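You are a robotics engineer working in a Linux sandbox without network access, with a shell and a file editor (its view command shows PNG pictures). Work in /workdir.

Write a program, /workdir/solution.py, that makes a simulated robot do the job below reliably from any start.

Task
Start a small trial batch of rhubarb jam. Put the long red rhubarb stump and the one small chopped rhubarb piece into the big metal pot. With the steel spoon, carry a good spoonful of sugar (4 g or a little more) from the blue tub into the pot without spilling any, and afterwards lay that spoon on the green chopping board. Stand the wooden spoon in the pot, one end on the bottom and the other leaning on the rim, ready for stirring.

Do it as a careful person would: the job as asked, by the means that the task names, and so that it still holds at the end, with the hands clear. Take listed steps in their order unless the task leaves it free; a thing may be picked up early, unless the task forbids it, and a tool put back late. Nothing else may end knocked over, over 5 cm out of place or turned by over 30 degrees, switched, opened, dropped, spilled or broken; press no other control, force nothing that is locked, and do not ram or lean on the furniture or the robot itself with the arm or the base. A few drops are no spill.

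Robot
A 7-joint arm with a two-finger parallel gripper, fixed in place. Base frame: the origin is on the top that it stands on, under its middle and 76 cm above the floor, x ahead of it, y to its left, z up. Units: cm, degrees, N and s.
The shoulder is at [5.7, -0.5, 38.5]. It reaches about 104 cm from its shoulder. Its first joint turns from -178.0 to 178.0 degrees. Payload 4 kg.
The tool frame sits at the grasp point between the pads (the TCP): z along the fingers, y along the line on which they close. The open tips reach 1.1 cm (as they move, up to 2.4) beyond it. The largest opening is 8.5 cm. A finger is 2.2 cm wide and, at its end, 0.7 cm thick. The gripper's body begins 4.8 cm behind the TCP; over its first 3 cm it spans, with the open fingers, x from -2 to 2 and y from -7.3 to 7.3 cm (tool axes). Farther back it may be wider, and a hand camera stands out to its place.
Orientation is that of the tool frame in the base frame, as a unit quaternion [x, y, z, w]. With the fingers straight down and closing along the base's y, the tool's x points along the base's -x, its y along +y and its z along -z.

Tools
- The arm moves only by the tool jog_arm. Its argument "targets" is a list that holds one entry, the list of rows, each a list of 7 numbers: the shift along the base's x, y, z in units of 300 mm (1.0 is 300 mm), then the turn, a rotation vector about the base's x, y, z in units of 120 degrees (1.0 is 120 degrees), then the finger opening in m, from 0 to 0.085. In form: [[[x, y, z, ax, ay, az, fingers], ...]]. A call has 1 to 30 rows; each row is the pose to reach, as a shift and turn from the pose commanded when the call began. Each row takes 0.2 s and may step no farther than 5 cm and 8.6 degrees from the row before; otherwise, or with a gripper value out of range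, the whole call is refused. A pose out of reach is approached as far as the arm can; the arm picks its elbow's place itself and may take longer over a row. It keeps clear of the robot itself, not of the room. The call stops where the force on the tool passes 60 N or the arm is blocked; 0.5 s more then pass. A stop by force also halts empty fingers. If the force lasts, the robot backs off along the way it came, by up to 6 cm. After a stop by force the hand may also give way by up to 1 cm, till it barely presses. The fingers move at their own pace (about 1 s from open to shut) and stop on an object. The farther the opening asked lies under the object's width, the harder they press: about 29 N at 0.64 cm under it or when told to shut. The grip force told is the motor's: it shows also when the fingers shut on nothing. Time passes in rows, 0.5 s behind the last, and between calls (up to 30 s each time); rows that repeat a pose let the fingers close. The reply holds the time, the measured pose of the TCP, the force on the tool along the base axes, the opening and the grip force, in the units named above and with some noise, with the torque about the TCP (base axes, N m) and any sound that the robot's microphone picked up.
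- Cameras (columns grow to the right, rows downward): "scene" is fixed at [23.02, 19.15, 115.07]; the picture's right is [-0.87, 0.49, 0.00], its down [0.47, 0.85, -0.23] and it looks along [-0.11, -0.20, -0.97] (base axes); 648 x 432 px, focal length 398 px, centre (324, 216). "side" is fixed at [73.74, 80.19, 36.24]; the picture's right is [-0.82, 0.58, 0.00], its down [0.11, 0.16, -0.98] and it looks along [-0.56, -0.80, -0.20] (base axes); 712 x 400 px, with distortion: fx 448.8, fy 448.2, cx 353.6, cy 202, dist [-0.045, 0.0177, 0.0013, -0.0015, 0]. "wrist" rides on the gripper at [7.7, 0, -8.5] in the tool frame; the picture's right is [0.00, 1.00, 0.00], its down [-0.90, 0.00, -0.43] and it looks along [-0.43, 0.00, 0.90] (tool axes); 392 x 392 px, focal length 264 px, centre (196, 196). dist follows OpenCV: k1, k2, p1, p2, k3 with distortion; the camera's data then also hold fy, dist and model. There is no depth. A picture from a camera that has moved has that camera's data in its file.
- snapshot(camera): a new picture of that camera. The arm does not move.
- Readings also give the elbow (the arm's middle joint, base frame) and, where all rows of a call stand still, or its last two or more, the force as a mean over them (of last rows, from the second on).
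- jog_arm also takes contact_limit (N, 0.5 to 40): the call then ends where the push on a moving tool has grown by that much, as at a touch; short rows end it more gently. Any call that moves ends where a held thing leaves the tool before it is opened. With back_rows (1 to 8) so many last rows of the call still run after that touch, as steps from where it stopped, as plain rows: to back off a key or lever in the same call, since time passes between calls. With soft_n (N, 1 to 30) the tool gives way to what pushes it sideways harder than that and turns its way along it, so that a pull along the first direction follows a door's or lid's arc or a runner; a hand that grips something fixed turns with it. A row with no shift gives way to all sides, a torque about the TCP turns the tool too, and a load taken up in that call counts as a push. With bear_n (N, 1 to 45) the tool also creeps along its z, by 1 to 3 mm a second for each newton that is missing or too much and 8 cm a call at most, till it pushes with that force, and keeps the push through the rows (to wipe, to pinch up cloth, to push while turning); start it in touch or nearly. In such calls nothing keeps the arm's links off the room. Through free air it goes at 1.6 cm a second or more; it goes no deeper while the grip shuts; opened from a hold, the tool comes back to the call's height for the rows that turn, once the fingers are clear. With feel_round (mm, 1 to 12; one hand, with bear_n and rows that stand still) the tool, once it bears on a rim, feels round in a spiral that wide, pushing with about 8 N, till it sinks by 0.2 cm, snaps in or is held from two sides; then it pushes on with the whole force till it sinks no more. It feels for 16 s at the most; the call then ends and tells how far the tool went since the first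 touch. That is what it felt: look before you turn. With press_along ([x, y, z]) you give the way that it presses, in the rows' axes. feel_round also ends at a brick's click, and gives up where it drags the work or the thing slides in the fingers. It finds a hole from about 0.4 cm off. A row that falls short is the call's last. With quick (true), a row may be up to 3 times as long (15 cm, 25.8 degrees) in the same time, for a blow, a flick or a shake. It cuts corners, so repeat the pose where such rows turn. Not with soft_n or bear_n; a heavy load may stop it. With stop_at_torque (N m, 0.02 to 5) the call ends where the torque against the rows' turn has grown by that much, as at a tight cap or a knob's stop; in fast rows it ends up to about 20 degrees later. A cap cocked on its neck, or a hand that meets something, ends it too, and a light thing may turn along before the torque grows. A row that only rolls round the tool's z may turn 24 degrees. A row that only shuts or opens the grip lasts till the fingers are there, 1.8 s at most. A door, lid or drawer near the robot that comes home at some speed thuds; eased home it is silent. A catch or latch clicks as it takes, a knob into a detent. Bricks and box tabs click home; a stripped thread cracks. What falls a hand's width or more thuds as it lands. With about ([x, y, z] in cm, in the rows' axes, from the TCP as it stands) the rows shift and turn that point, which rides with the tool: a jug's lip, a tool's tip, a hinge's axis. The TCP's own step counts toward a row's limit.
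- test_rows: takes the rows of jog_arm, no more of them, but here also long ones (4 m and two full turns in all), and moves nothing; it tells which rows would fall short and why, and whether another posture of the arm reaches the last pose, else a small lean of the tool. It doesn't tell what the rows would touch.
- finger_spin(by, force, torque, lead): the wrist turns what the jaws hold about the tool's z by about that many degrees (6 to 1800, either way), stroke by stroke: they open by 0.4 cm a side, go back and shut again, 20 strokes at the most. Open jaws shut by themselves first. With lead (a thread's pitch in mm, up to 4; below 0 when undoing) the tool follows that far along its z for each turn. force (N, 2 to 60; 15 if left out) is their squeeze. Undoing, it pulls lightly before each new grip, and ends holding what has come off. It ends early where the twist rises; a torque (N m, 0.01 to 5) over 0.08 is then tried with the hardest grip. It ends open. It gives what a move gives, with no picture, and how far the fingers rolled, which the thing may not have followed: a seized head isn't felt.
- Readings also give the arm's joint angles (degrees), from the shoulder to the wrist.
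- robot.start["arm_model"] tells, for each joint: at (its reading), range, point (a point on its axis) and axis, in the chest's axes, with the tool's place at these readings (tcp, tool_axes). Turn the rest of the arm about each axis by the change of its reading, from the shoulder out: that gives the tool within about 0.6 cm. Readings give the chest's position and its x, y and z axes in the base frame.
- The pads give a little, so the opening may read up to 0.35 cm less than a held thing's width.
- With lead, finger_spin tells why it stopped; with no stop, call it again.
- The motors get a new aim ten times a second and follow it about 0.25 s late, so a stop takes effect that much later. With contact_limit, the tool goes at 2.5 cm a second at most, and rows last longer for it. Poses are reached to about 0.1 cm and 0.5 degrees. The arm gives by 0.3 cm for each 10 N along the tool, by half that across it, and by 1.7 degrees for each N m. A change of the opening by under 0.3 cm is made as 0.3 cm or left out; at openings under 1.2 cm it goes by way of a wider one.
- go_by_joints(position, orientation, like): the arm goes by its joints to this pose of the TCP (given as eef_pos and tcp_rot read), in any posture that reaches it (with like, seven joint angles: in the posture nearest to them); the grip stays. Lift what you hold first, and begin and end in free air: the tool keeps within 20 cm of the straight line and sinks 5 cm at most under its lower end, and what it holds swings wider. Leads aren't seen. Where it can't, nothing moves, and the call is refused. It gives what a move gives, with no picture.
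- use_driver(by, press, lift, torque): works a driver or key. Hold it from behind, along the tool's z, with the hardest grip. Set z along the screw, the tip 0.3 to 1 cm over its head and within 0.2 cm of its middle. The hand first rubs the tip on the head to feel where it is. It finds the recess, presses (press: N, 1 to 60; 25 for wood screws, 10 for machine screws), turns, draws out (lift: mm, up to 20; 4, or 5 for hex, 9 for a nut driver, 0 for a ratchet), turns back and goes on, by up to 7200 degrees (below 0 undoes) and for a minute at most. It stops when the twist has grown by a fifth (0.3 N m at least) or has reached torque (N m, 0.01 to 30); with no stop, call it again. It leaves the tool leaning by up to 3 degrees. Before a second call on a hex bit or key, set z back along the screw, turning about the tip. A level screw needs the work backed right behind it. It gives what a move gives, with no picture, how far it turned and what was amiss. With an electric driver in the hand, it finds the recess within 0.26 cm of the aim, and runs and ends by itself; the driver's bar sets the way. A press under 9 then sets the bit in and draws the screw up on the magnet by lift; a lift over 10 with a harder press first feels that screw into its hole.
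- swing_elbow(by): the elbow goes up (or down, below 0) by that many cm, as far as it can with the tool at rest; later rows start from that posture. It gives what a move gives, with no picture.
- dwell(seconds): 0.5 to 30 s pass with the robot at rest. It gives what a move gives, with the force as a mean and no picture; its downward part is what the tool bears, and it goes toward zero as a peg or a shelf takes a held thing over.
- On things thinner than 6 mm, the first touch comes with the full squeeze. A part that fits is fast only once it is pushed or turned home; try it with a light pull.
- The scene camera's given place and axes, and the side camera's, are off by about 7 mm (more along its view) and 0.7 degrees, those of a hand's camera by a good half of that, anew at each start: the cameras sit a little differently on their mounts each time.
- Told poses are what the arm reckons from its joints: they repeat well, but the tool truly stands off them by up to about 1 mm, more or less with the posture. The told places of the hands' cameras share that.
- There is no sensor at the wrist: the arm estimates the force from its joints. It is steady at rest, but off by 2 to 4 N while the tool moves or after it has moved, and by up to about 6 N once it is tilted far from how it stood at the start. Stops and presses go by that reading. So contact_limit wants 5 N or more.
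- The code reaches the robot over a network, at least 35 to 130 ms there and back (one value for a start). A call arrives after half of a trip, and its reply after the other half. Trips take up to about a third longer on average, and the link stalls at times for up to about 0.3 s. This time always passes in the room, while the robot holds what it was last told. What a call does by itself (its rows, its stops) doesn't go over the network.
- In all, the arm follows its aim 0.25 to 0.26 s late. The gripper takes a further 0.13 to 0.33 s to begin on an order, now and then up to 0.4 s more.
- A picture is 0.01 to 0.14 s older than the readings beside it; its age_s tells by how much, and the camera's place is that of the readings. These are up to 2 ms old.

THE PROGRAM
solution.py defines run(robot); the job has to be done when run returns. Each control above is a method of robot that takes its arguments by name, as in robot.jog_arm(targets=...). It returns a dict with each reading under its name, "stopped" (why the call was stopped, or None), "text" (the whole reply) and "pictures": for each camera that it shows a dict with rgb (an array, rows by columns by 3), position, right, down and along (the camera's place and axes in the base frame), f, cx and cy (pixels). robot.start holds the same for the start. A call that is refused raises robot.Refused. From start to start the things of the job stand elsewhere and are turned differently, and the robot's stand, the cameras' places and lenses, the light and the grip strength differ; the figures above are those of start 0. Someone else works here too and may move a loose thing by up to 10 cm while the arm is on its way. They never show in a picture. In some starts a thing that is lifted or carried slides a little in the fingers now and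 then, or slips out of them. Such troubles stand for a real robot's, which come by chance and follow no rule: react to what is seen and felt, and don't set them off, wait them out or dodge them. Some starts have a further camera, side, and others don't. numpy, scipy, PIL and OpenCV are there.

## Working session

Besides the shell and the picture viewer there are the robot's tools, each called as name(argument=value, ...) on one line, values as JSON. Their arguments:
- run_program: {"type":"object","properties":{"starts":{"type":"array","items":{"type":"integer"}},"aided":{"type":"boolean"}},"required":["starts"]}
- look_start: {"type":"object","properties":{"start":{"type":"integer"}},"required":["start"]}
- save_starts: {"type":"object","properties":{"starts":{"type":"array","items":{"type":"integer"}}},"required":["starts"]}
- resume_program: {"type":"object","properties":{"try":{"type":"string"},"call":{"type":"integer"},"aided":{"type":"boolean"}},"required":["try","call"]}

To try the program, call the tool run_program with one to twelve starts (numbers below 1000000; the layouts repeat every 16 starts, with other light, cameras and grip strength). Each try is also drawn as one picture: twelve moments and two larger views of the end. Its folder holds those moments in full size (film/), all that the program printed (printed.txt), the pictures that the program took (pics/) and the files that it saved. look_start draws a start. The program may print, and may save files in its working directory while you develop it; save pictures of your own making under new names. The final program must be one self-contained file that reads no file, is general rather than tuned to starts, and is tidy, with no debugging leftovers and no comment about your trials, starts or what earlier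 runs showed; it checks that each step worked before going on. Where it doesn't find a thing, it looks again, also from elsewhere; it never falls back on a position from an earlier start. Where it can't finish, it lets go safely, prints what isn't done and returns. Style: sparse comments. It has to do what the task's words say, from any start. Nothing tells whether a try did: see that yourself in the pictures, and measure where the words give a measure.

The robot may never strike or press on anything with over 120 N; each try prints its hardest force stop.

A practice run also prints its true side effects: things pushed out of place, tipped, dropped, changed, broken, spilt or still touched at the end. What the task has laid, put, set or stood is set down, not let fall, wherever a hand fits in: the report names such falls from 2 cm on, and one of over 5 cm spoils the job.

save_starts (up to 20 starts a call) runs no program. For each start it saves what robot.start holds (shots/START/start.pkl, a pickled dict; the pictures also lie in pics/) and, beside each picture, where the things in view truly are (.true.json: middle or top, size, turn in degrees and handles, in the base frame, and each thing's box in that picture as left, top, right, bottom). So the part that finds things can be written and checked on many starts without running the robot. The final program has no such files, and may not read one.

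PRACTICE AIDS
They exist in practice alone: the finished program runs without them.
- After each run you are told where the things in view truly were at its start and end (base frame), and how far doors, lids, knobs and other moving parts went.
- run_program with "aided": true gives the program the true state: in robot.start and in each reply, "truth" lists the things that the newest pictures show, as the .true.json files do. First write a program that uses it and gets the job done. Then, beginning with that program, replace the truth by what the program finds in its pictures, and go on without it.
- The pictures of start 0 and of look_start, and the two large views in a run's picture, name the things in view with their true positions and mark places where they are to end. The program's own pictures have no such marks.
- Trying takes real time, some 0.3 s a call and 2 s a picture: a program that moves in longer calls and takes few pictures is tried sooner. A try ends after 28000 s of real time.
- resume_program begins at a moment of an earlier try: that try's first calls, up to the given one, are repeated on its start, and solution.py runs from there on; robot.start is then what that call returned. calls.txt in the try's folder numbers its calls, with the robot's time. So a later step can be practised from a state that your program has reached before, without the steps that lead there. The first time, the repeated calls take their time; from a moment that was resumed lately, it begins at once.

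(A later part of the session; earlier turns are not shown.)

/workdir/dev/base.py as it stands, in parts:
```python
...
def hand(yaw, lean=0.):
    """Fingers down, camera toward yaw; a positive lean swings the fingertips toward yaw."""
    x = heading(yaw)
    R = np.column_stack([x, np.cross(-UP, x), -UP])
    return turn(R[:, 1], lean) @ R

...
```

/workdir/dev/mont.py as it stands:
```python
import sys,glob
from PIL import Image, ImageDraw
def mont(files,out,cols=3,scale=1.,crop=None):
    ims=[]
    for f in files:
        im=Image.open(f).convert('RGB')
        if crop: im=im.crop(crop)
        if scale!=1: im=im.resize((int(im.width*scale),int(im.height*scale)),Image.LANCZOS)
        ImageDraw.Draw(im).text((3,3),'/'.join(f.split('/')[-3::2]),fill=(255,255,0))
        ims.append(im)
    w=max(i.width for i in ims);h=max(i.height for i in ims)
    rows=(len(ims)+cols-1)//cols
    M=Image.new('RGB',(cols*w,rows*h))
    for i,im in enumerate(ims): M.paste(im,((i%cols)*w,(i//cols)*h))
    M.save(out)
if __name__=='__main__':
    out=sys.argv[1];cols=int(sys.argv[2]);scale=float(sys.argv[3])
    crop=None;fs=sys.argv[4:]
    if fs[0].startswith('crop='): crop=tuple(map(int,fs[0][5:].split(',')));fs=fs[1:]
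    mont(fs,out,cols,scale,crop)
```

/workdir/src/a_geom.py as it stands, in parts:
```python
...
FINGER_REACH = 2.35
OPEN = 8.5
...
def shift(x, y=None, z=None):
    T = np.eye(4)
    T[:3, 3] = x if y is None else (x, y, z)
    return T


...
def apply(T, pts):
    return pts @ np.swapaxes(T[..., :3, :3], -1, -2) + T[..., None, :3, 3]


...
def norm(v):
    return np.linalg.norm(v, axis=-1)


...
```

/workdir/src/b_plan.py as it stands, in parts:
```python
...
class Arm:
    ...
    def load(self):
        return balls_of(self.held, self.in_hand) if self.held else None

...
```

run_program(starts=[0,4,10], aided=true)

```text
start 0: the program ran to its end; ended at 26 s after 24 calls; force stops 0; side effects: none; picture: runs/013_start0/film.png
truly, at the start (base frame, cm): rhubarb stump middle [40.0, 18.3, 1.7], turned -76.0 degrees; stock pot middle [33.0, -14.0, 8.0], turned -45.0 degrees; rhubarb piece middle [32.2, 24.3, 1.6], turned -55.0 degrees; spoon middle [-4.0, 26.6, 0.9], turned -90.0 degrees; sugar tub middle [18.0, -30.0, 7.3], turned -90.0 degrees; chopping board middle [32.6, 27.9, 0.4], turned -89.0 degrees; wooden spoon middle [32.0, 8.0, 0.8], turned 0.0 degrees; pot top [33.0, -14.0, 0.5], turned -45.0 degrees
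truly, at the end (base frame, cm): rhubarb stump middle [40.0, 18.3, 1.7], turned -76.0 degrees; stock pot middle [33.0, -14.0, 8.0], turned -45.0 degrees; rhubarb piece middle [32.2, 24.3, 1.6], turned -55.0 degrees; spoon middle [-4.0, 26.6, 0.9], turned -90.0 degrees; sugar tub middle [18.0, -30.0, 7.3], turned -90.0 degrees; chopping board middle [32.6, 27.9, 0.4], turned -89.0 degrees; wooden spoon middle [32.0, 8.0, 0.8], turned 0.0 degrees; pot top [33.0, -14.0, 0.5], turned -45.0 degrees; rhubarb stalk middle [22.1, 57.8, 26.8], turned -81.0 degrees
[45.2  8.2 46.1] [-32.6  23.7 -67.5  81.4  21.8  89.2 146.7]
-35 1.75 (36, 0, 0) [ 21.1 -18.9  23.2  90.9  25.8  76.4 -31.4] 2 0.1
10 0.47 (36, 0, 0) [ 25.3 -15.7   0.2  90.3   9.1  71.6 -15.3] 1 0.04
55 1.69 (36, 0, 25) [ 45.5 -16.8   0.2  91.  -19.5  76.7  34.3] 1 0.08
100 none
145 4.47 (42, 10, -25) [ 60.5 -29.7 -64.7  76.4 -26.5  79.3  -4.6] None 0.25

start 4: the program ran to its end; ended at 30 s after 23 calls; force stops 0; side effects: none; picture: runs/013_start4/film.png
truly, at the start (base frame, cm): rhubarb stump middle [16.7, 40.0, 1.7], turned 14.0 degrees; stock pot middle [49.0, 33.0, 8.0], turned 45.0 degrees; rhubarb piece middle [10.7, 32.2, 1.6], turned 35.0 degrees; spoon middle [22.9, 1.4, 0.9], turned -175.0 degrees; sugar tub middle [65.0, 18.0, 7.3], turned 0.0 degrees; chopping board middle [7.1, 32.6, 0.4], turned 1.0 degrees; wooden spoon middle [27.0, 32.0, 0.8], turned 90.0 degrees; pot top [49.0, 33.0, 0.5], turned 45.0 degrees
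truly, at the end (base frame, cm): rhubarb stump middle [16.7, 40.0, 1.7], turned 14.0 degrees; stock pot middle [49.0, 33.0, 8.0], turned 45.0 degrees; rhubarb piece middle [10.7, 32.2, 1.6], turned 35.0 degrees; spoon middle [22.9, 1.4, 0.9], turned -175.0 degrees; sugar tub middle [65.0, 18.0, 7.3], turned 0.0 degrees; chopping board middle [7.1, 32.6, 0.4], turned 1.0 degrees; wooden spoon middle [27.0, 32.0, 0.8], turned 90.0 degrees; pot top [49.0, 33.0, 0.5], turned 45.0 degrees
[47.3 21.6 37.3] [  5.5  26.9 -34.3  82.7  15.3  75.  139.2]
-35 1.5 (36, 0, 0) [ 21.1 -18.9  23.2  90.9  25.8  76.4 -31.4] 1 0.04
10 0.47 (36, 0, 0) [ 25.3 -15.7   0.2  90.3   9.1  71.6 -15.3] 1 0.04
55 1.69 (36, 0, 25) [ 45.5 -16.9   0.2  91.  -19.5  76.7  34.3] 1 0.03
100 none
145 4.48 (42, 10, -25) [ 60.5 -29.7 -64.7  76.4 -26.5  79.3  -4.6] None 0.41

start 10: the program ran to its end; ended at 26 s after 24 calls; force stops 0; side effects: none; picture: runs/013_start10/film.png
truly, at the start (base frame, cm): rhubarb stump middle [40.0, 28.3, 1.7], turned -76.0 degrees; stock pot middle [33.0, -4.0, 8.0], turned -45.0 degrees; rhubarb piece middle [32.2, 34.3, 1.6], turned -55.0 degrees; spoon middle [6.2, 27.3, 0.9], turned 128.0 degrees; sugar tub middle [18.0, -20.0, 7.3], turned -90.0 degrees; chopping board middle [32.6, 37.9, 0.4], turned -89.0 degrees; wooden spoon middle [32.0, 18.0, 0.8], turned 0.0 degrees; pot top [33.0, -4.0, 0.5], turned -45.0 degrees
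truly, at the end (base frame, cm): rhubarb stump middle [40.0, 28.3, 1.7], turned -76.0 degrees; stock pot middle [33.0, -4.0, 8.0], turned -45.0 degrees; rhubarb piece middle [32.2, 34.3, 1.6], turned -55.0 degrees; spoon middle [6.2, 27.3, 0.9], turned 128.0 degrees; sugar tub middle [18.0, -20.0, 7.3], turned -90.0 degrees; chopping board middle [32.6, 37.9, 0.4], turned -89.0 degrees; wooden spoon middle [32.0, 18.0, 0.8], turned 0.0 degrees; pot top [33.0, -4.0, 0.5], turned -45.0 degrees
[46.8  9.2 39.9] [-28.3  27.5 -63.1  87.8  24.7  80.  143.4]
-35 1.74 (36, 0, 0) [ 21.1 -18.9  23.2  90.9  25.8  76.4 -31.4] 2 0.08
10 0.48 (36, 0, 0) [ 25.3 -15.7   0.2  90.3   9.1  71.6 -15.3] 1 0.05
55 1.69 (36, 0, 25) [ 45.5 -16.8   0.2  91.  -19.6  76.7  34.3] 1 0.04
100 none
145 4.48 (42, 10, -25) [ 60.5 -29.7 -64.7  76.4 -26.5  79.3  -4.6] None 0.26
```

```bash
cd /workdir; ls runs/013_start4/pics runs/013_start4; python dev/mont.py pics/m.png 3 1 $(ls runs/013_start4/pics/*_wrist.png | sed -n '3p;6p;9p') $(ls runs/013_start10/pics/*_wrist.png | sed -n '3p;6p;9p') runs/013_start4/pics/000_scene.png runs/013_start4/pics/000_side.png $(ls runs/013_start10/pics/*_scene.png | sed -n '2p')
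```

```text
runs/013_start4:
calls.txt
film
film.png
log.pkl
pics
printed.txt
solution.py

runs/013_start4/pics:
000_scene.json
000_scene.png
000_side.json
000_side.png
000_wrist.json
000_wrist.png
006_wrist.json
006_wrist.png
008_wrist.json
008_wrist.png
010_wrist.json
010_wrist.png
011_scene.json
011_scene.png
013_wrist.json
013_wrist.png
015_wrist.json
015_wrist.png
018_wrist.json
018_wrist.png
019_scene.json
019_scene.png
021_wrist.json
021_wrist.png
023_wrist.json
023_wrist.png
026_wrist.json
026_wrist.png
027_scene.json
027_scene.png
```

View /workdir/pics/m.png

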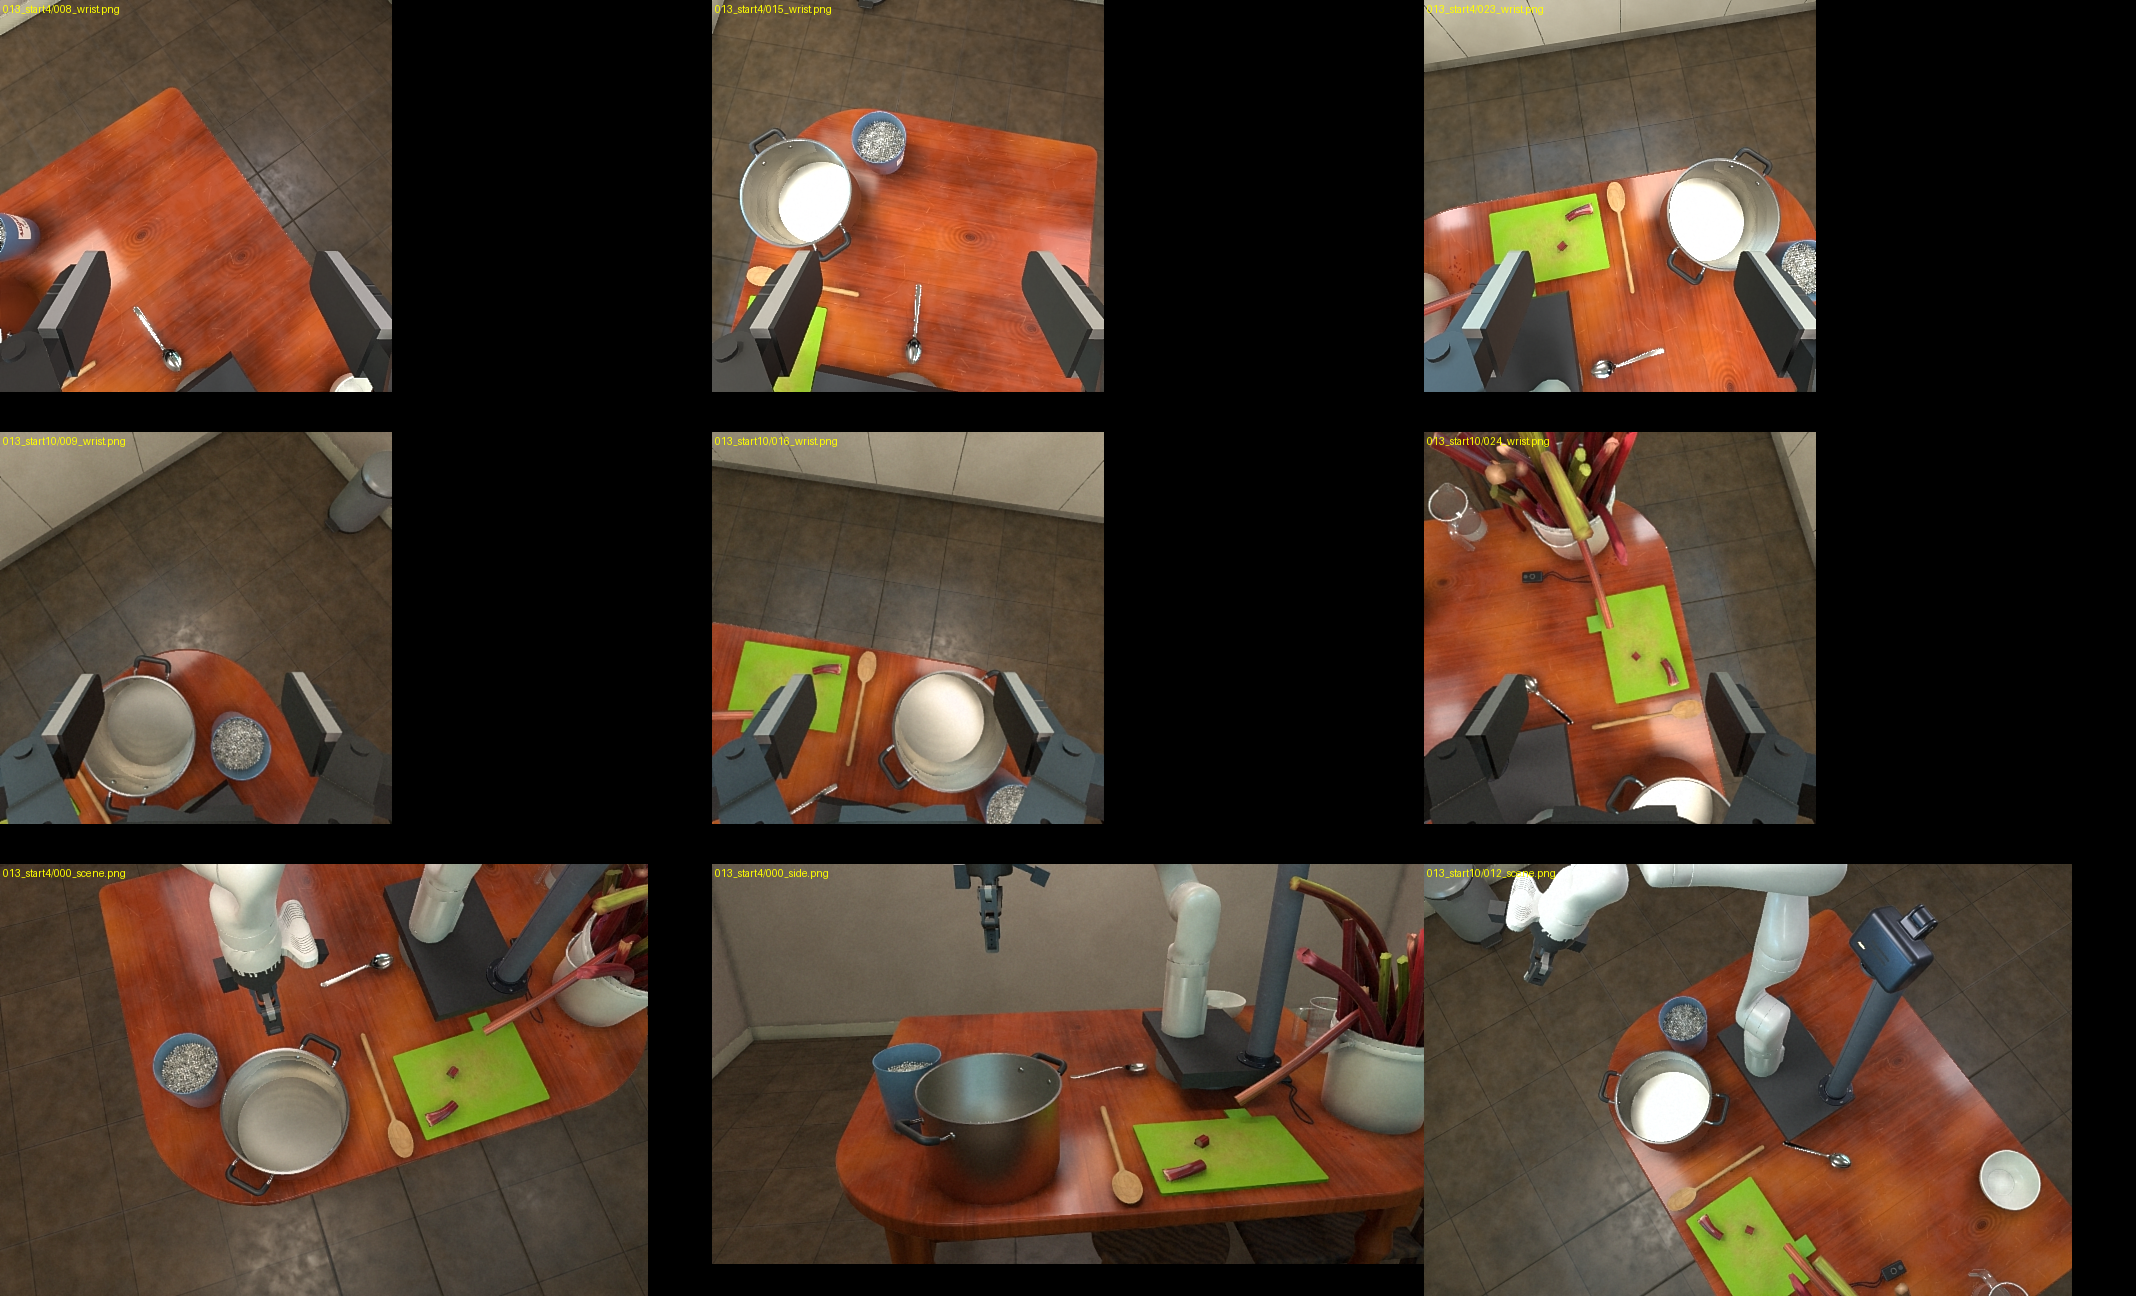

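```bash
cd /workdir; cat > dev/t6.py <<'E'
import pickle,glob,numpy as np
from scipy.spatial.transform import Rotation as Rot
np.set_printoptions(precision=2,suppress=True,linewidth=200)
for f in sorted(glob.glob('shots/*/start.pkl'),key=lambda s:int(s.split('/')[1])):
    st=pickle.load(open(f,'rb')); c=st['pictures']['wrist']; R=Rot.from_quat(st['tcp_rot']).as_matrix()
    s=st['pictures']['scene']
    print(f.split('/')[1],R.T@(np.array(c['position'])-st['eef_pos']),R.T@np.array(c['along']),c['f'],c['cx'],c['cy'],c['rgb'].shape,c.get('dist'),'|',np.array(s['position']),s['f'],s.get('dist'),list(st['pictures']))
E
python dev/t6.py; python dev/mont.py pics/m.png 4 1 crop=0,220,392,392 $(for i in $(seq 0 23); do echo shots/$i/pics/000_wrist.png; done)
```

```text
0 [ 7.65 -0.03 -8.44] [-0.43  0.    0.9 ] 264.0 196.0 196.0 (392, 392, 3) None | [ 23.02  19.15 115.07] 398.1 None ['scene', 'wrist', 'side']
1 [ 7.63  0.04 -8.45] [-0.43 -0.    0.9 ] 264.0 196.0 196.0 (392, 392, 3) None | [ 28.67  31.18 117.62] 483.2 None ['scene', 'wrist', 'side']
2 [ 7.63  0.02 -8.45] [-0.43  0.    0.9 ] 264.0 196.0 196.0 (392, 392, 3) None | [ 71.73  21.01 144.57] 593.5 None ['scene', 'wrist', 'side']
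3 [ 7.73  0.02 -8.46] [-0.43 -0.    0.9 ] 264.0 196.0 196.0 (392, 392, 3) None | [ 42.67  57.39 139.98] 520.9 None ['scene', 'wrist', 'side']
4 [ 7.68  0.05 -8.45] [-0.43  0.    0.9 ] 264.0 196.0 196.0 (392, 392, 3) None | [ 49.84  56.11 105.35] 485.3 None ['scene', 'wrist', 'side']
5 [ 7.62  0.   -8.46] [-0.43  0.    0.9 ] 264.0 196.0 196.0 (392, 392, 3) None | [ 20.34  42.64 112.84] 401.0 None ['scene', 'wrist', 'side']
6 [ 7.66 -0.01 -8.5 ] [-0.43  0.    0.9 ] 264.0 196.0 196.0 (392, 392, 3) None | [ 37.22  16.61 115.29] 457.0 None ['scene', 'wrist', 'side']
7 [ 7.72  0.06 -8.47] [-0.43 -0.    0.9 ] 264.0 196.0 196.0 (392, 392, 3) None | [ 30.83   5.54 120.22] 491.2 None ['scene', 'wrist', 'side']
8 [ 7.71  0.05 -8.48] [-0.43  0.    0.9 ] 264.0 196.0 196.0 (392, 392, 3) None | [ 64.57 -19.29 142.04] 593.5 None ['scene', 'wrist', 'side']
9 [ 7.7   0.01 -8.47] [-0.43  0.    0.9 ] 264.0 196.0 196.0 (392, 392, 3) None | [ 10.39  35.99 112.53] 395.1 None ['scene', 'wrist', 'side']
10 [ 7.78  0.02 -8.48] [-0.43 -0.    0.9 ] 264.0 196.0 196.0 (392, 392, 3) None | [ 34.62  39.91 148.67] 559.2 None ['scene', 'wrist', 'side']
11 [ 7.71  0.07 -8.49] [-0.43 -0.    0.9 ] 264.0 196.0 196.0 (392, 392, 3) None | [ 21.42  34.41 112.44] 385.5 None ['scene', 'wrist', 'side']
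12 [ 7.69 -0.1  -8.49] [-0.43  0.    0.9 ] 264.0 196.0 196.0 (392, 392, 3) None | [ 39.76  35.34 114.82] 448.2 None ['scene', 'wrist', 'side']
13 [ 7.6  -0.02 -8.48] [-0.43 -0.    0.9 ] 264.0 196.0 196.0 (392, 392, 3) None | [ 28.85  32.82 114.65] 375.2 None ['scene', 'wrist', 'side']
14 [ 7.72 -0.02 -8.46] [-0.43 -0.    0.9 ] 264.0 196.0 196.0 (392, 392, 3) None | [ 44.04  39.84 109.93] 455.3 None ['scene', 'wrist', 'side']
15 [ 7.73 -0.03 -8.47] [-0.43 -0.    0.9 ] 264.0 196.0 196.0 (392, 392, 3) None | [ 47.76 -29.19 145.18] 593.5 None ['scene', 'wrist', 'side']
16 [ 7.66  0.02 -8.45] [-0.43 -0.    0.9 ] 264.0 196.0 196.0 (392, 392, 3) None | [ 35.17  36.13 144.04] 590.8 None ['scene', 'wrist', 'side']
17 [ 7.65 -0.02 -8.45] [-0.43  0.    0.9 ] 264.0 196.0 196.0 (392, 392, 3) None | [ 58.48   9.12 112.45] 534.8 None ['scene', 'wrist', 'side']
18 [ 7.72  0.03 -8.45] [-0.43  0.    0.9 ] 264.0 196.0 196.0 (392, 392, 3) None | [ 50.06 -21.95 147.65] 593.5 None ['scene', 'wrist', 'side']
19 [ 7.62  0.01 -8.45] [-0.43 -0.    0.9 ] 264.0 196.0 196.0 (392, 392, 3) None | [ 24.04  -4.36 151.01] 593.5 None ['scene', 'wrist', 'side']
20 [ 7.73  0.03 -8.47] [-0.43 -0.    0.9 ] 264.0 196.0 196.0 (392, 392, 3) None | [ 51.27   7.19 111.31] 588.3 None ['scene', 'wrist', 'side']
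21 [ 7.68 -0.02 -8.45] [-0.43 -0.    0.9 ] 264.0 196.0 196.0 (392, 392, 3) None | [ 27.1   36.97 114.68] 391.8 None ['scene', 'wrist', 'side']
22 [ 7.63  0.   -8.43] [-0.43 -0.    0.9 ] 264.0 196.0 196.0 (392, 392, 3) None | [ 39.36  15.42 116.32] 400.4 None ['scene', 'wrist', 'side']
23 [ 7.74 -0.05 -8.46] [-0.43  0.    0.9 ] 264.0 196.0 196.0 (392, 392, 3) None | [ 28.01  39.85 113.18] 387.0 None ['scene', 'wrist', 'side']
100 [ 7.68 -0.03 -8.49] [-0.43  0.    0.9 ] 264.0 196.0 196.0 (392, 392, 3) None | [ 18.76  60.14 108.57] 538.8 None ['scene', 'wrist', 'side']
1001 [ 7.68  0.04 -8.44] [-0.43 -0.    0.9 ] 264.0 196.0 196.0 (392, 392, 3) None | [ 53.62 -12.51 109.06] 477.0 None ['scene', 'wrist', 'side']
20002 [ 7.64 -0.07 -8.45] [-0.43 -0.    0.9 ] 264.0 196.0 196.0 (392, 392, 3) None | [ 42.74   0.68 116.92] 436.8 None ['scene', 'wrist', 'side']
54324 [ 7.6  -0.01 -8.5 ] [-0.43  0.    0.9 ] 264.0 196.0 196.0 (392, 392, 3) None | [ 53.56  52.61 106.72] 433.0 None ['scene', 'wrist', 'side']
77781 [ 7.74 -0.02 -8.48] [-0.43 -0.    0.9 ] 264.0 196.0 196.0 (392, 392, 3) None | [ 45.36  15.09 149.91] 593.5 None ['scene', 'wrist', 'side']
123463 [ 7.64  0.   -8.47] [-0.43 -0.    0.9 ] 264.0 196.0 196.0 (392, 392, 3) None | [ 27.69  18.77 154.57] 593.5 None ['scene', 'wrist', 'side']
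300003 [ 7.66  0.04 -8.46] [-0.43  0.    0.9 ] 264.0 196.0 196.0 (392, 392, 3) None | [-13.72  25.43 144.53] 593.5 None ['scene', 'wrist', 'side']
999990 [ 7.72  0.03 -8.49] [-0.43  0.    0.9 ] 264.0 196.0 196.0 (392, 392, 3) None | [ 11.44  -3.63 150.08] 570.5 None ['scene', 'wrist', 'side']
```

View /workdir/pics/m.png

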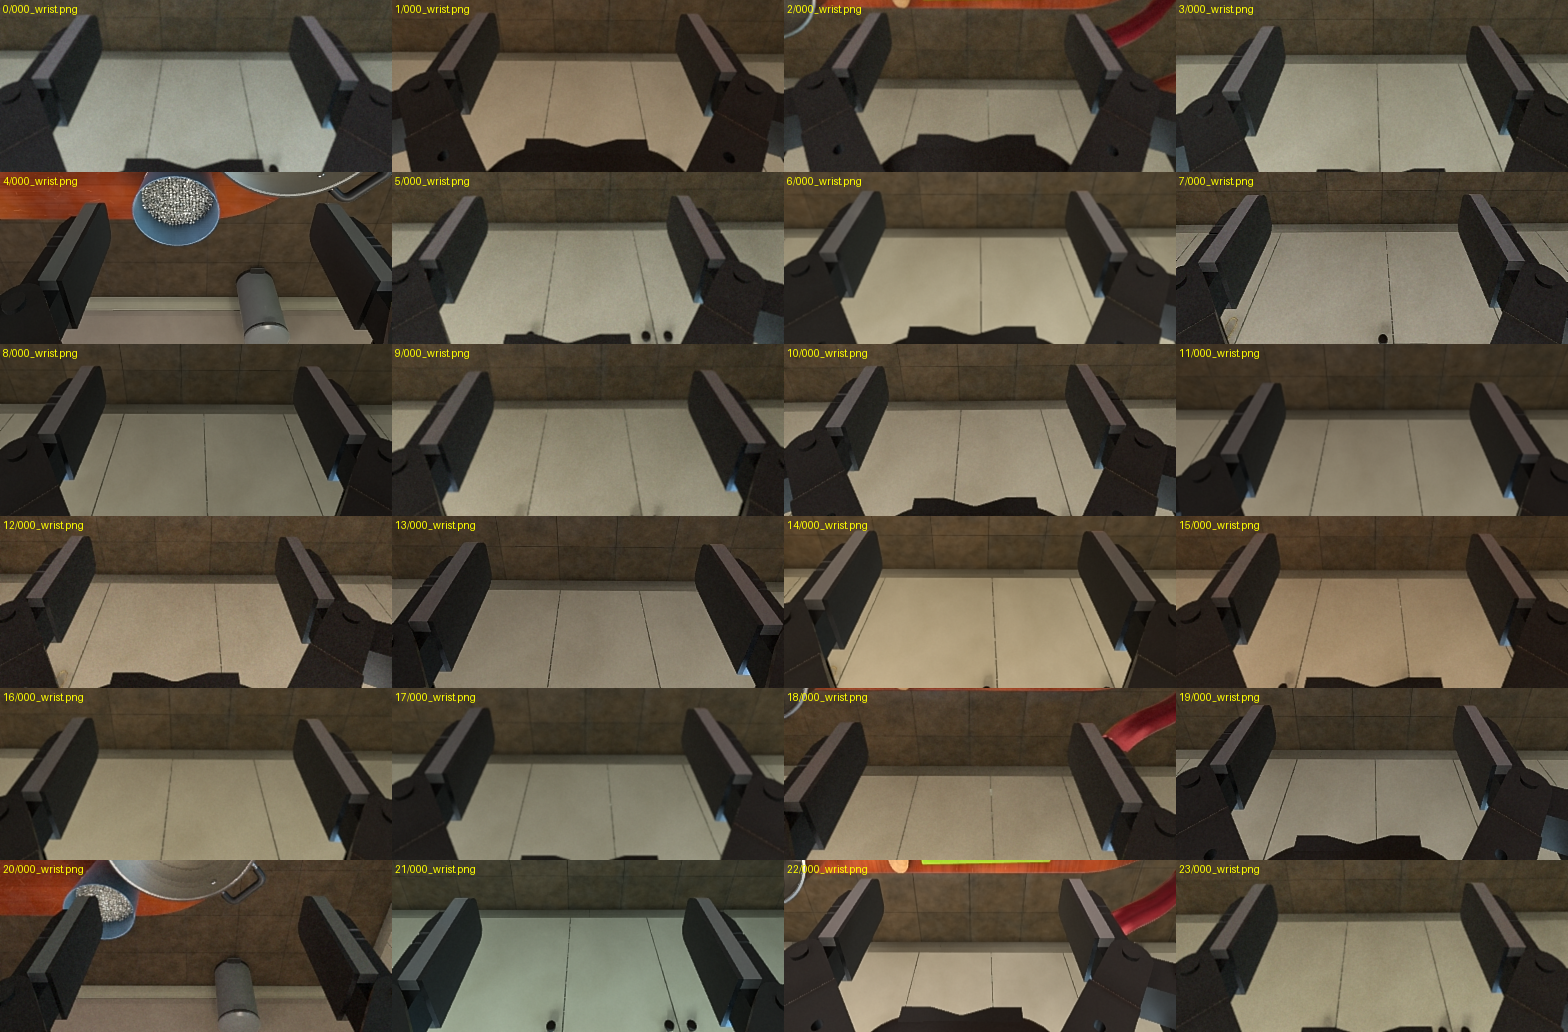

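```bash
cd /workdir; cat > src/c_view.py <<'E'


class View:
    """A picture with its camera; frame has the axes right, down, along."""

    def __init__(self, picture, hand=None):
        self.rgb = np.asarray(picture["rgb"], np.float32)
        self.frame = shift(np.array(picture["position"], float))
        axes = np.column_stack([picture[k] for k in ("right", "down", "along")])
        self.frame[:3, :3] = Rot.from_matrix(axes).as_matrix()
        self.focal = np.array([picture["f"], picture.get("fy", picture["f"])], float)
        self.centre = np.array([picture["cx"], picture["cy"]], float) - 0.5
        self.hand = hand
        self.usable = np.ones(self.rgb.shape[:2], np.uint8)

    @property
    def eye(self):
        return self.frame[:3, 3]

    def project(self, p):
        local = (p - self.eye) @ self.frame[:3, :3]
        return local[..., :2] / local[..., 2:].clip(0.5) * self.focal + self.centre

    def rays(self, uv):
        flat = (uv - self.centre) / self.focal
        return np.concatenate([flat, np.ones_like(flat[..., :1])], -1) @ self.frame[:3, :3].T

    def at_height(self, uv, z):
        ray = self.rays(uv)
        return self.eye + ray * ((z - self.eye[2]) / ray[..., 2:].clip(None, -1e-3))

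    def mask_out(self, corners):
        hull = cv2.convexHull(self.project(corners).clip(-3000, 3000).astype(np.int32))
        cv2.fillConvexPoly(self.usable, hull, 0)

    def mask_hand(self, gap):
        for side in (-1, 1):
            tip = 1.4 + (FINGER_REACH - 1.1) * np.sqrt(max(0, 1 - (gap / OPEN) ** 2))
            pad = box((-1.3, 1.3), (gap / 2 - 0.15, gap / 2 + 1.1), (-3, tip))
            link = np.vstack([box((-2, 2), (gap / 2 + 0.3, gap / 2 + 2.6), (tip - 5.5, tip - 4.2)),
                              box((-2, 2), (1.2, 6), (-6, -5.5))])
            back = np.vstack([box((-1, 1), (gap / 2, gap / 2 + 1.6), (tip - 1.2, tip - 1)), link])
            for part in (pad, link, back, box((-2, 2), (0, 4), (-6, -4.6))):
                self.mask_out(apply(self.hand, part * [1, side, 1]))


def box(*spans):
    return np.array(list(itertools.product(*spans)), float)


def sample(image, uv, outside=0):
    """The image's values at any array of pixel places."""
    flat = uv.reshape(-1, 2).astype(np.float32)
    grid = np.resize(flat, (len(flat) // 1024 + 1, 1024, 2))
    values = cv2.remap(image, grid, None, cv2.INTER_LINEAR, borderValue=(outside,) * 4)
    return values.reshape(-1, *image.shape[2:])[:len(flat)].reshape(uv.shape[:-1] + image.shape[2:])


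def blur(image, sigma):
    return cv2.GaussianBlur(image, (0, 0), sigma)


def climb(score, start, spans, rounds=4, count=7):
    """Grid search that closes in on the best of score(candidates)."""
    best, spans = np.array(start, float), np.array(spans, float)
    for n in np.broadcast_to(count, rounds):
        candidates = best + box(*[np.linspace(-s, s, n if s else 1) for s in spans])
        values = score(candidates)
        best, spans = candidates[values.argmax()], spans * 2.4 / (n - 1)
    return best, values.max()


def mount_offset(views, gap):
    """How far the hand's camera sits off its told place, from the light side faces of the open pads."""
    gray = np.log(np.mean([v.rgb.mean(2) for v in views], 0) + 8)
    inner, outer = gap / 2, gap / 2 + 0.7
    edges = [((1.1, y, z), (0, way, 0)) for y, way in ((inner, 1), (outer, -1)) for z in np.linspace(-2.4, 0.6, 10)]
    edges += [((1.1, y, -2.65), (0, 0, 1)) for y in np.linspace(inner + 0.15, outer - 0.15, 5)]
    places, inward = np.vstack([edges, np.array(edges) * [1, -1, 1]]).transpose(1, 0, 2)
    view, offset = views[0], np.zeros(3)
    for span, count, sigma, step in ((1.8, 31, 1.5, 0.1), (0.2, 9, 0.7, 0.05)):
        image = blur(gray, sigma)

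        def score(offsets):
            inside, outside = (sample(image, view.project(apply(view.hand, places + k * inward - offsets[:, None])),
                                      np.nan) for k in (step, -step))
            return np.nan_to_num(np.tanh((inside - outside) / 0.3)).mean(1)

        offset, value = climb(score, offset, [span] * 3, 2, (count, 5))
    return offset, value


def stereo(view, others, near, far):
    """Points that match between a view and others taken beside it."""
    def texture(v):
        image = blur(v.rgb, 0.6)
        return (image - blur(image, 3)) * v.usable[..., None]

    def window(a, b):
        return cv2.blur(cv2.transform(a * b, np.ones((1, 3))), (7, 7))

    size = view.usable.shape[::-1]
    K = np.array([[view.focal[0], 0, view.centre[0]], [0, view.focal[1], view.centre[1]], [0, 0, 1]])
    baseline = max(norm(o.eye - view.eye) for o in others)
    inverse = np.arange(1 / far, 1 / near, 1 / (baseline * view.focal[0]))
    own = texture(view)
    power = window(own, own) + 4
    scores = np.zeros((len(inverse), *view.usable.shape), np.float32)
    for other in others:
        image, move = texture(other), np.linalg.inv(other.frame) @ view.frame
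        for k, w in enumerate(inverse):
            H = K @ (move[:3, :3] + np.outer(move[:3, 3], [0, 0, w])) @ np.linalg.inv(K)
            seen = cv2.warpPerspective(image, H, size, flags=cv2.INTER_LINEAR | cv2.WARP_INVERSE_MAP)
            scores[k] += window(own, seen) / np.sqrt(power * (window(seen, seen) + 4)) / len(others)
    best = scores[1:-1].argmax(0)[None] + 1
    before, top, after = (np.take_along_axis(scores, best + k, 0)[0] for k in (-1, 0, 1))
    rival = np.where(abs(np.arange(len(inverse))[:, None, None] - best) > 3, scores, -1).max(0)
    good = (top > 0.62) & (top - rival > 0.06) & (top >= np.maximum(before, after)) & (view.usable > 0)
    level = np.where(good, best[0], -9).astype(np.int16)
    cv2.filterSpeckles(level, -9, 60, 1)
    rows, cols = np.nonzero(level >= 0)
    fine = (best[0] + (after - before) / (2 * (2 * top - before - after) + 1e-6))[rows, cols]
    depth = 1 / np.interp(fine, np.arange(len(inverse)), inverse)
    return view.eye + view.rays(np.column_stack([cols, rows])) * depth[:, None]
E
cat > dev/lib.py <<'E'
import pickle,time,glob,sys,os,json
from PIL import Image
for _f in sorted(glob.glob('/workdir/src/[a-z]_*.py')): exec(compile(open(_f).read(),_f,'exec'))
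np.set_printoptions(precision=2,suppress=True,linewidth=200)
def save(name,ims,cols=None,scale=1):
    if not isinstance(ims,list): ims=[ims]
    ims=[np.clip(i,0,255).astype(np.uint8) for i in ims]
    ims=[np.dstack([i]*3) if i.ndim==2 else i for i in ims]
    if scale!=1: ims=[cv2.resize(i,None,fx=scale,fy=scale,interpolation=cv2.INTER_CUBIC if scale>1 else cv2.INTER_AREA) for i in ims]
    cols=cols or len(ims); h=max(i.shape[0] for i in ims)+2; w=max(i.shape[1] for i in ims)+2
    M=np.zeros((-(-len(ims)//cols)*h,cols*w,3),np.uint8)
    for k,i in enumerate(ims): M[k//cols*h:k//cols*h+i.shape[0],k%cols*w:k%cols*w+i.shape[1]]=i
    Image.fromarray(M).save('/workdir/pics/'+name+'.png')
def pose_of(st):
    T=shift(np.array(st['eef_pos'],float)); T[:3,:3]=Rot.from_quat(st['tcp_rot']).as_matrix(); return T
def draw(v,pts,col=(0,255,0),im=None,k=1,r=0):
    if im is None: im=cv2.resize(v.rgb,None,fx=k,fy=k,interpolation=cv2.INTER_CUBIC)
    for u,w in (v.project(pts).reshape(-1,2)+.5)*k-.5: cv2.circle(im,(int(round(u)),int(round(w))),r,col,-1)
    return im
E
cat > dev/t7.py <<'E'
exec(open('dev/lib.py').read())
ims=[];ims2=[]
for run in ('013_start0','013_start4','013_start10'):
    d=pickle.load(open(f'runs/{run}/log.pkl','rb'))
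    vs=[View(e['view'],e['pose']) for e in d['log'] if e['cam']=='wrist']
    t=time.time(); off,val=mount_offset(vs,8.53); print(run,off,val,time.time()-t,[mount_offset(vs[k:k+3],8.53)[0] for k in (0,3,6)], mount_offset([View(d['start']['pictures']['wrist'],pose_of(d['start']))],8.53))
    for v in vs: v.frame[:3,3]+=v.hand[:3,:3]@off; v.mask_hand(8.53)
    v=vs[0]; v0=v.rgb; v.rgb=np.mean([x.rgb for x in vs],0)*(1.5+.5*v.usable[...,None])
    ims.append(draw(v,apply(v.hand,box((-1.1,1.1),(-4.96,-4.26,4.26,4.96),(-2.65,1.1))),k=2,r=1)[400:]); v.rgb=v0
    for k in (0,3,6):
        t=time.time(); p=stereo(vs[k+1],[vs[k],vs[k+2]],13,300); print(len(p),time.time()-t, np.median(p[abs(p[:,2])<3,2]))
        im=vs[k+1].rgb.copy()*.6
        q=p[p[:,2]>-3]
        uv=vs[k+1].project(q).round().astype(int)
        im[uv[:,1],uv[:,0]]=cv2.applyColorMap(((q[:,2]+3)*4.3).clip(0,255).astype(np.uint8)[:,None],cv2.COLORMAP_JET)[:,0,::-1]
        ims2.append(im)
save('a',ims,1); save('b',ims2,3,1.3)
E
python dev/t7.py
```

```text
013_start0 [-0.36  0.07 -0.02] 0.8339399 0.35085010528564453 [array([-0.38,  0.07,  0.  ]), array([-0.36,  0.04, -0.07]), array([-0.36,  0.05,  0.02])] (array([-0.36,  0.04,  0.02]), np.float32(0.67614746))
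27982 0.7479486465454102 -0.3898677753767288
28898 0.7781004905700684 -1.2159078587075314
44733 0.6626453399658203 -0.023847252364660676
013_start4 [-0.21 -0.55  0.88] 0.7594529 0.2340538501739502 [array([-0.21, -0.58,  1.16]), array([-0.29, -0.57,  0.87]), array([-0.29, -0.64,  0.77])] (array([ 1.32,  0.38, -0.33]), np.float32(0.57108694))
86473 0.7851154804229736 -0.9503082602721804
88613 0.5889508724212646 -1.4006974041044913
78309 0.6441116333007812 -0.10271555039456359
013_start10 [ 0.29  0.1  -0.48] 0.83583367 0.24199414253234863 [array([ 0.27,  0.1 , -0.41]), array([ 0.31,  0.09, -0.39]), array([ 0.29,  0.14, -0.46])] (array([ 0.17,  0.07, -0.46]), np.float32(0.5123388))
33736 0.6812126636505127 -0.13971576318478185
39758 0.6767547130584717 -0.5734769696542656
52991 0.712559700012207 0.14059128033233037
```

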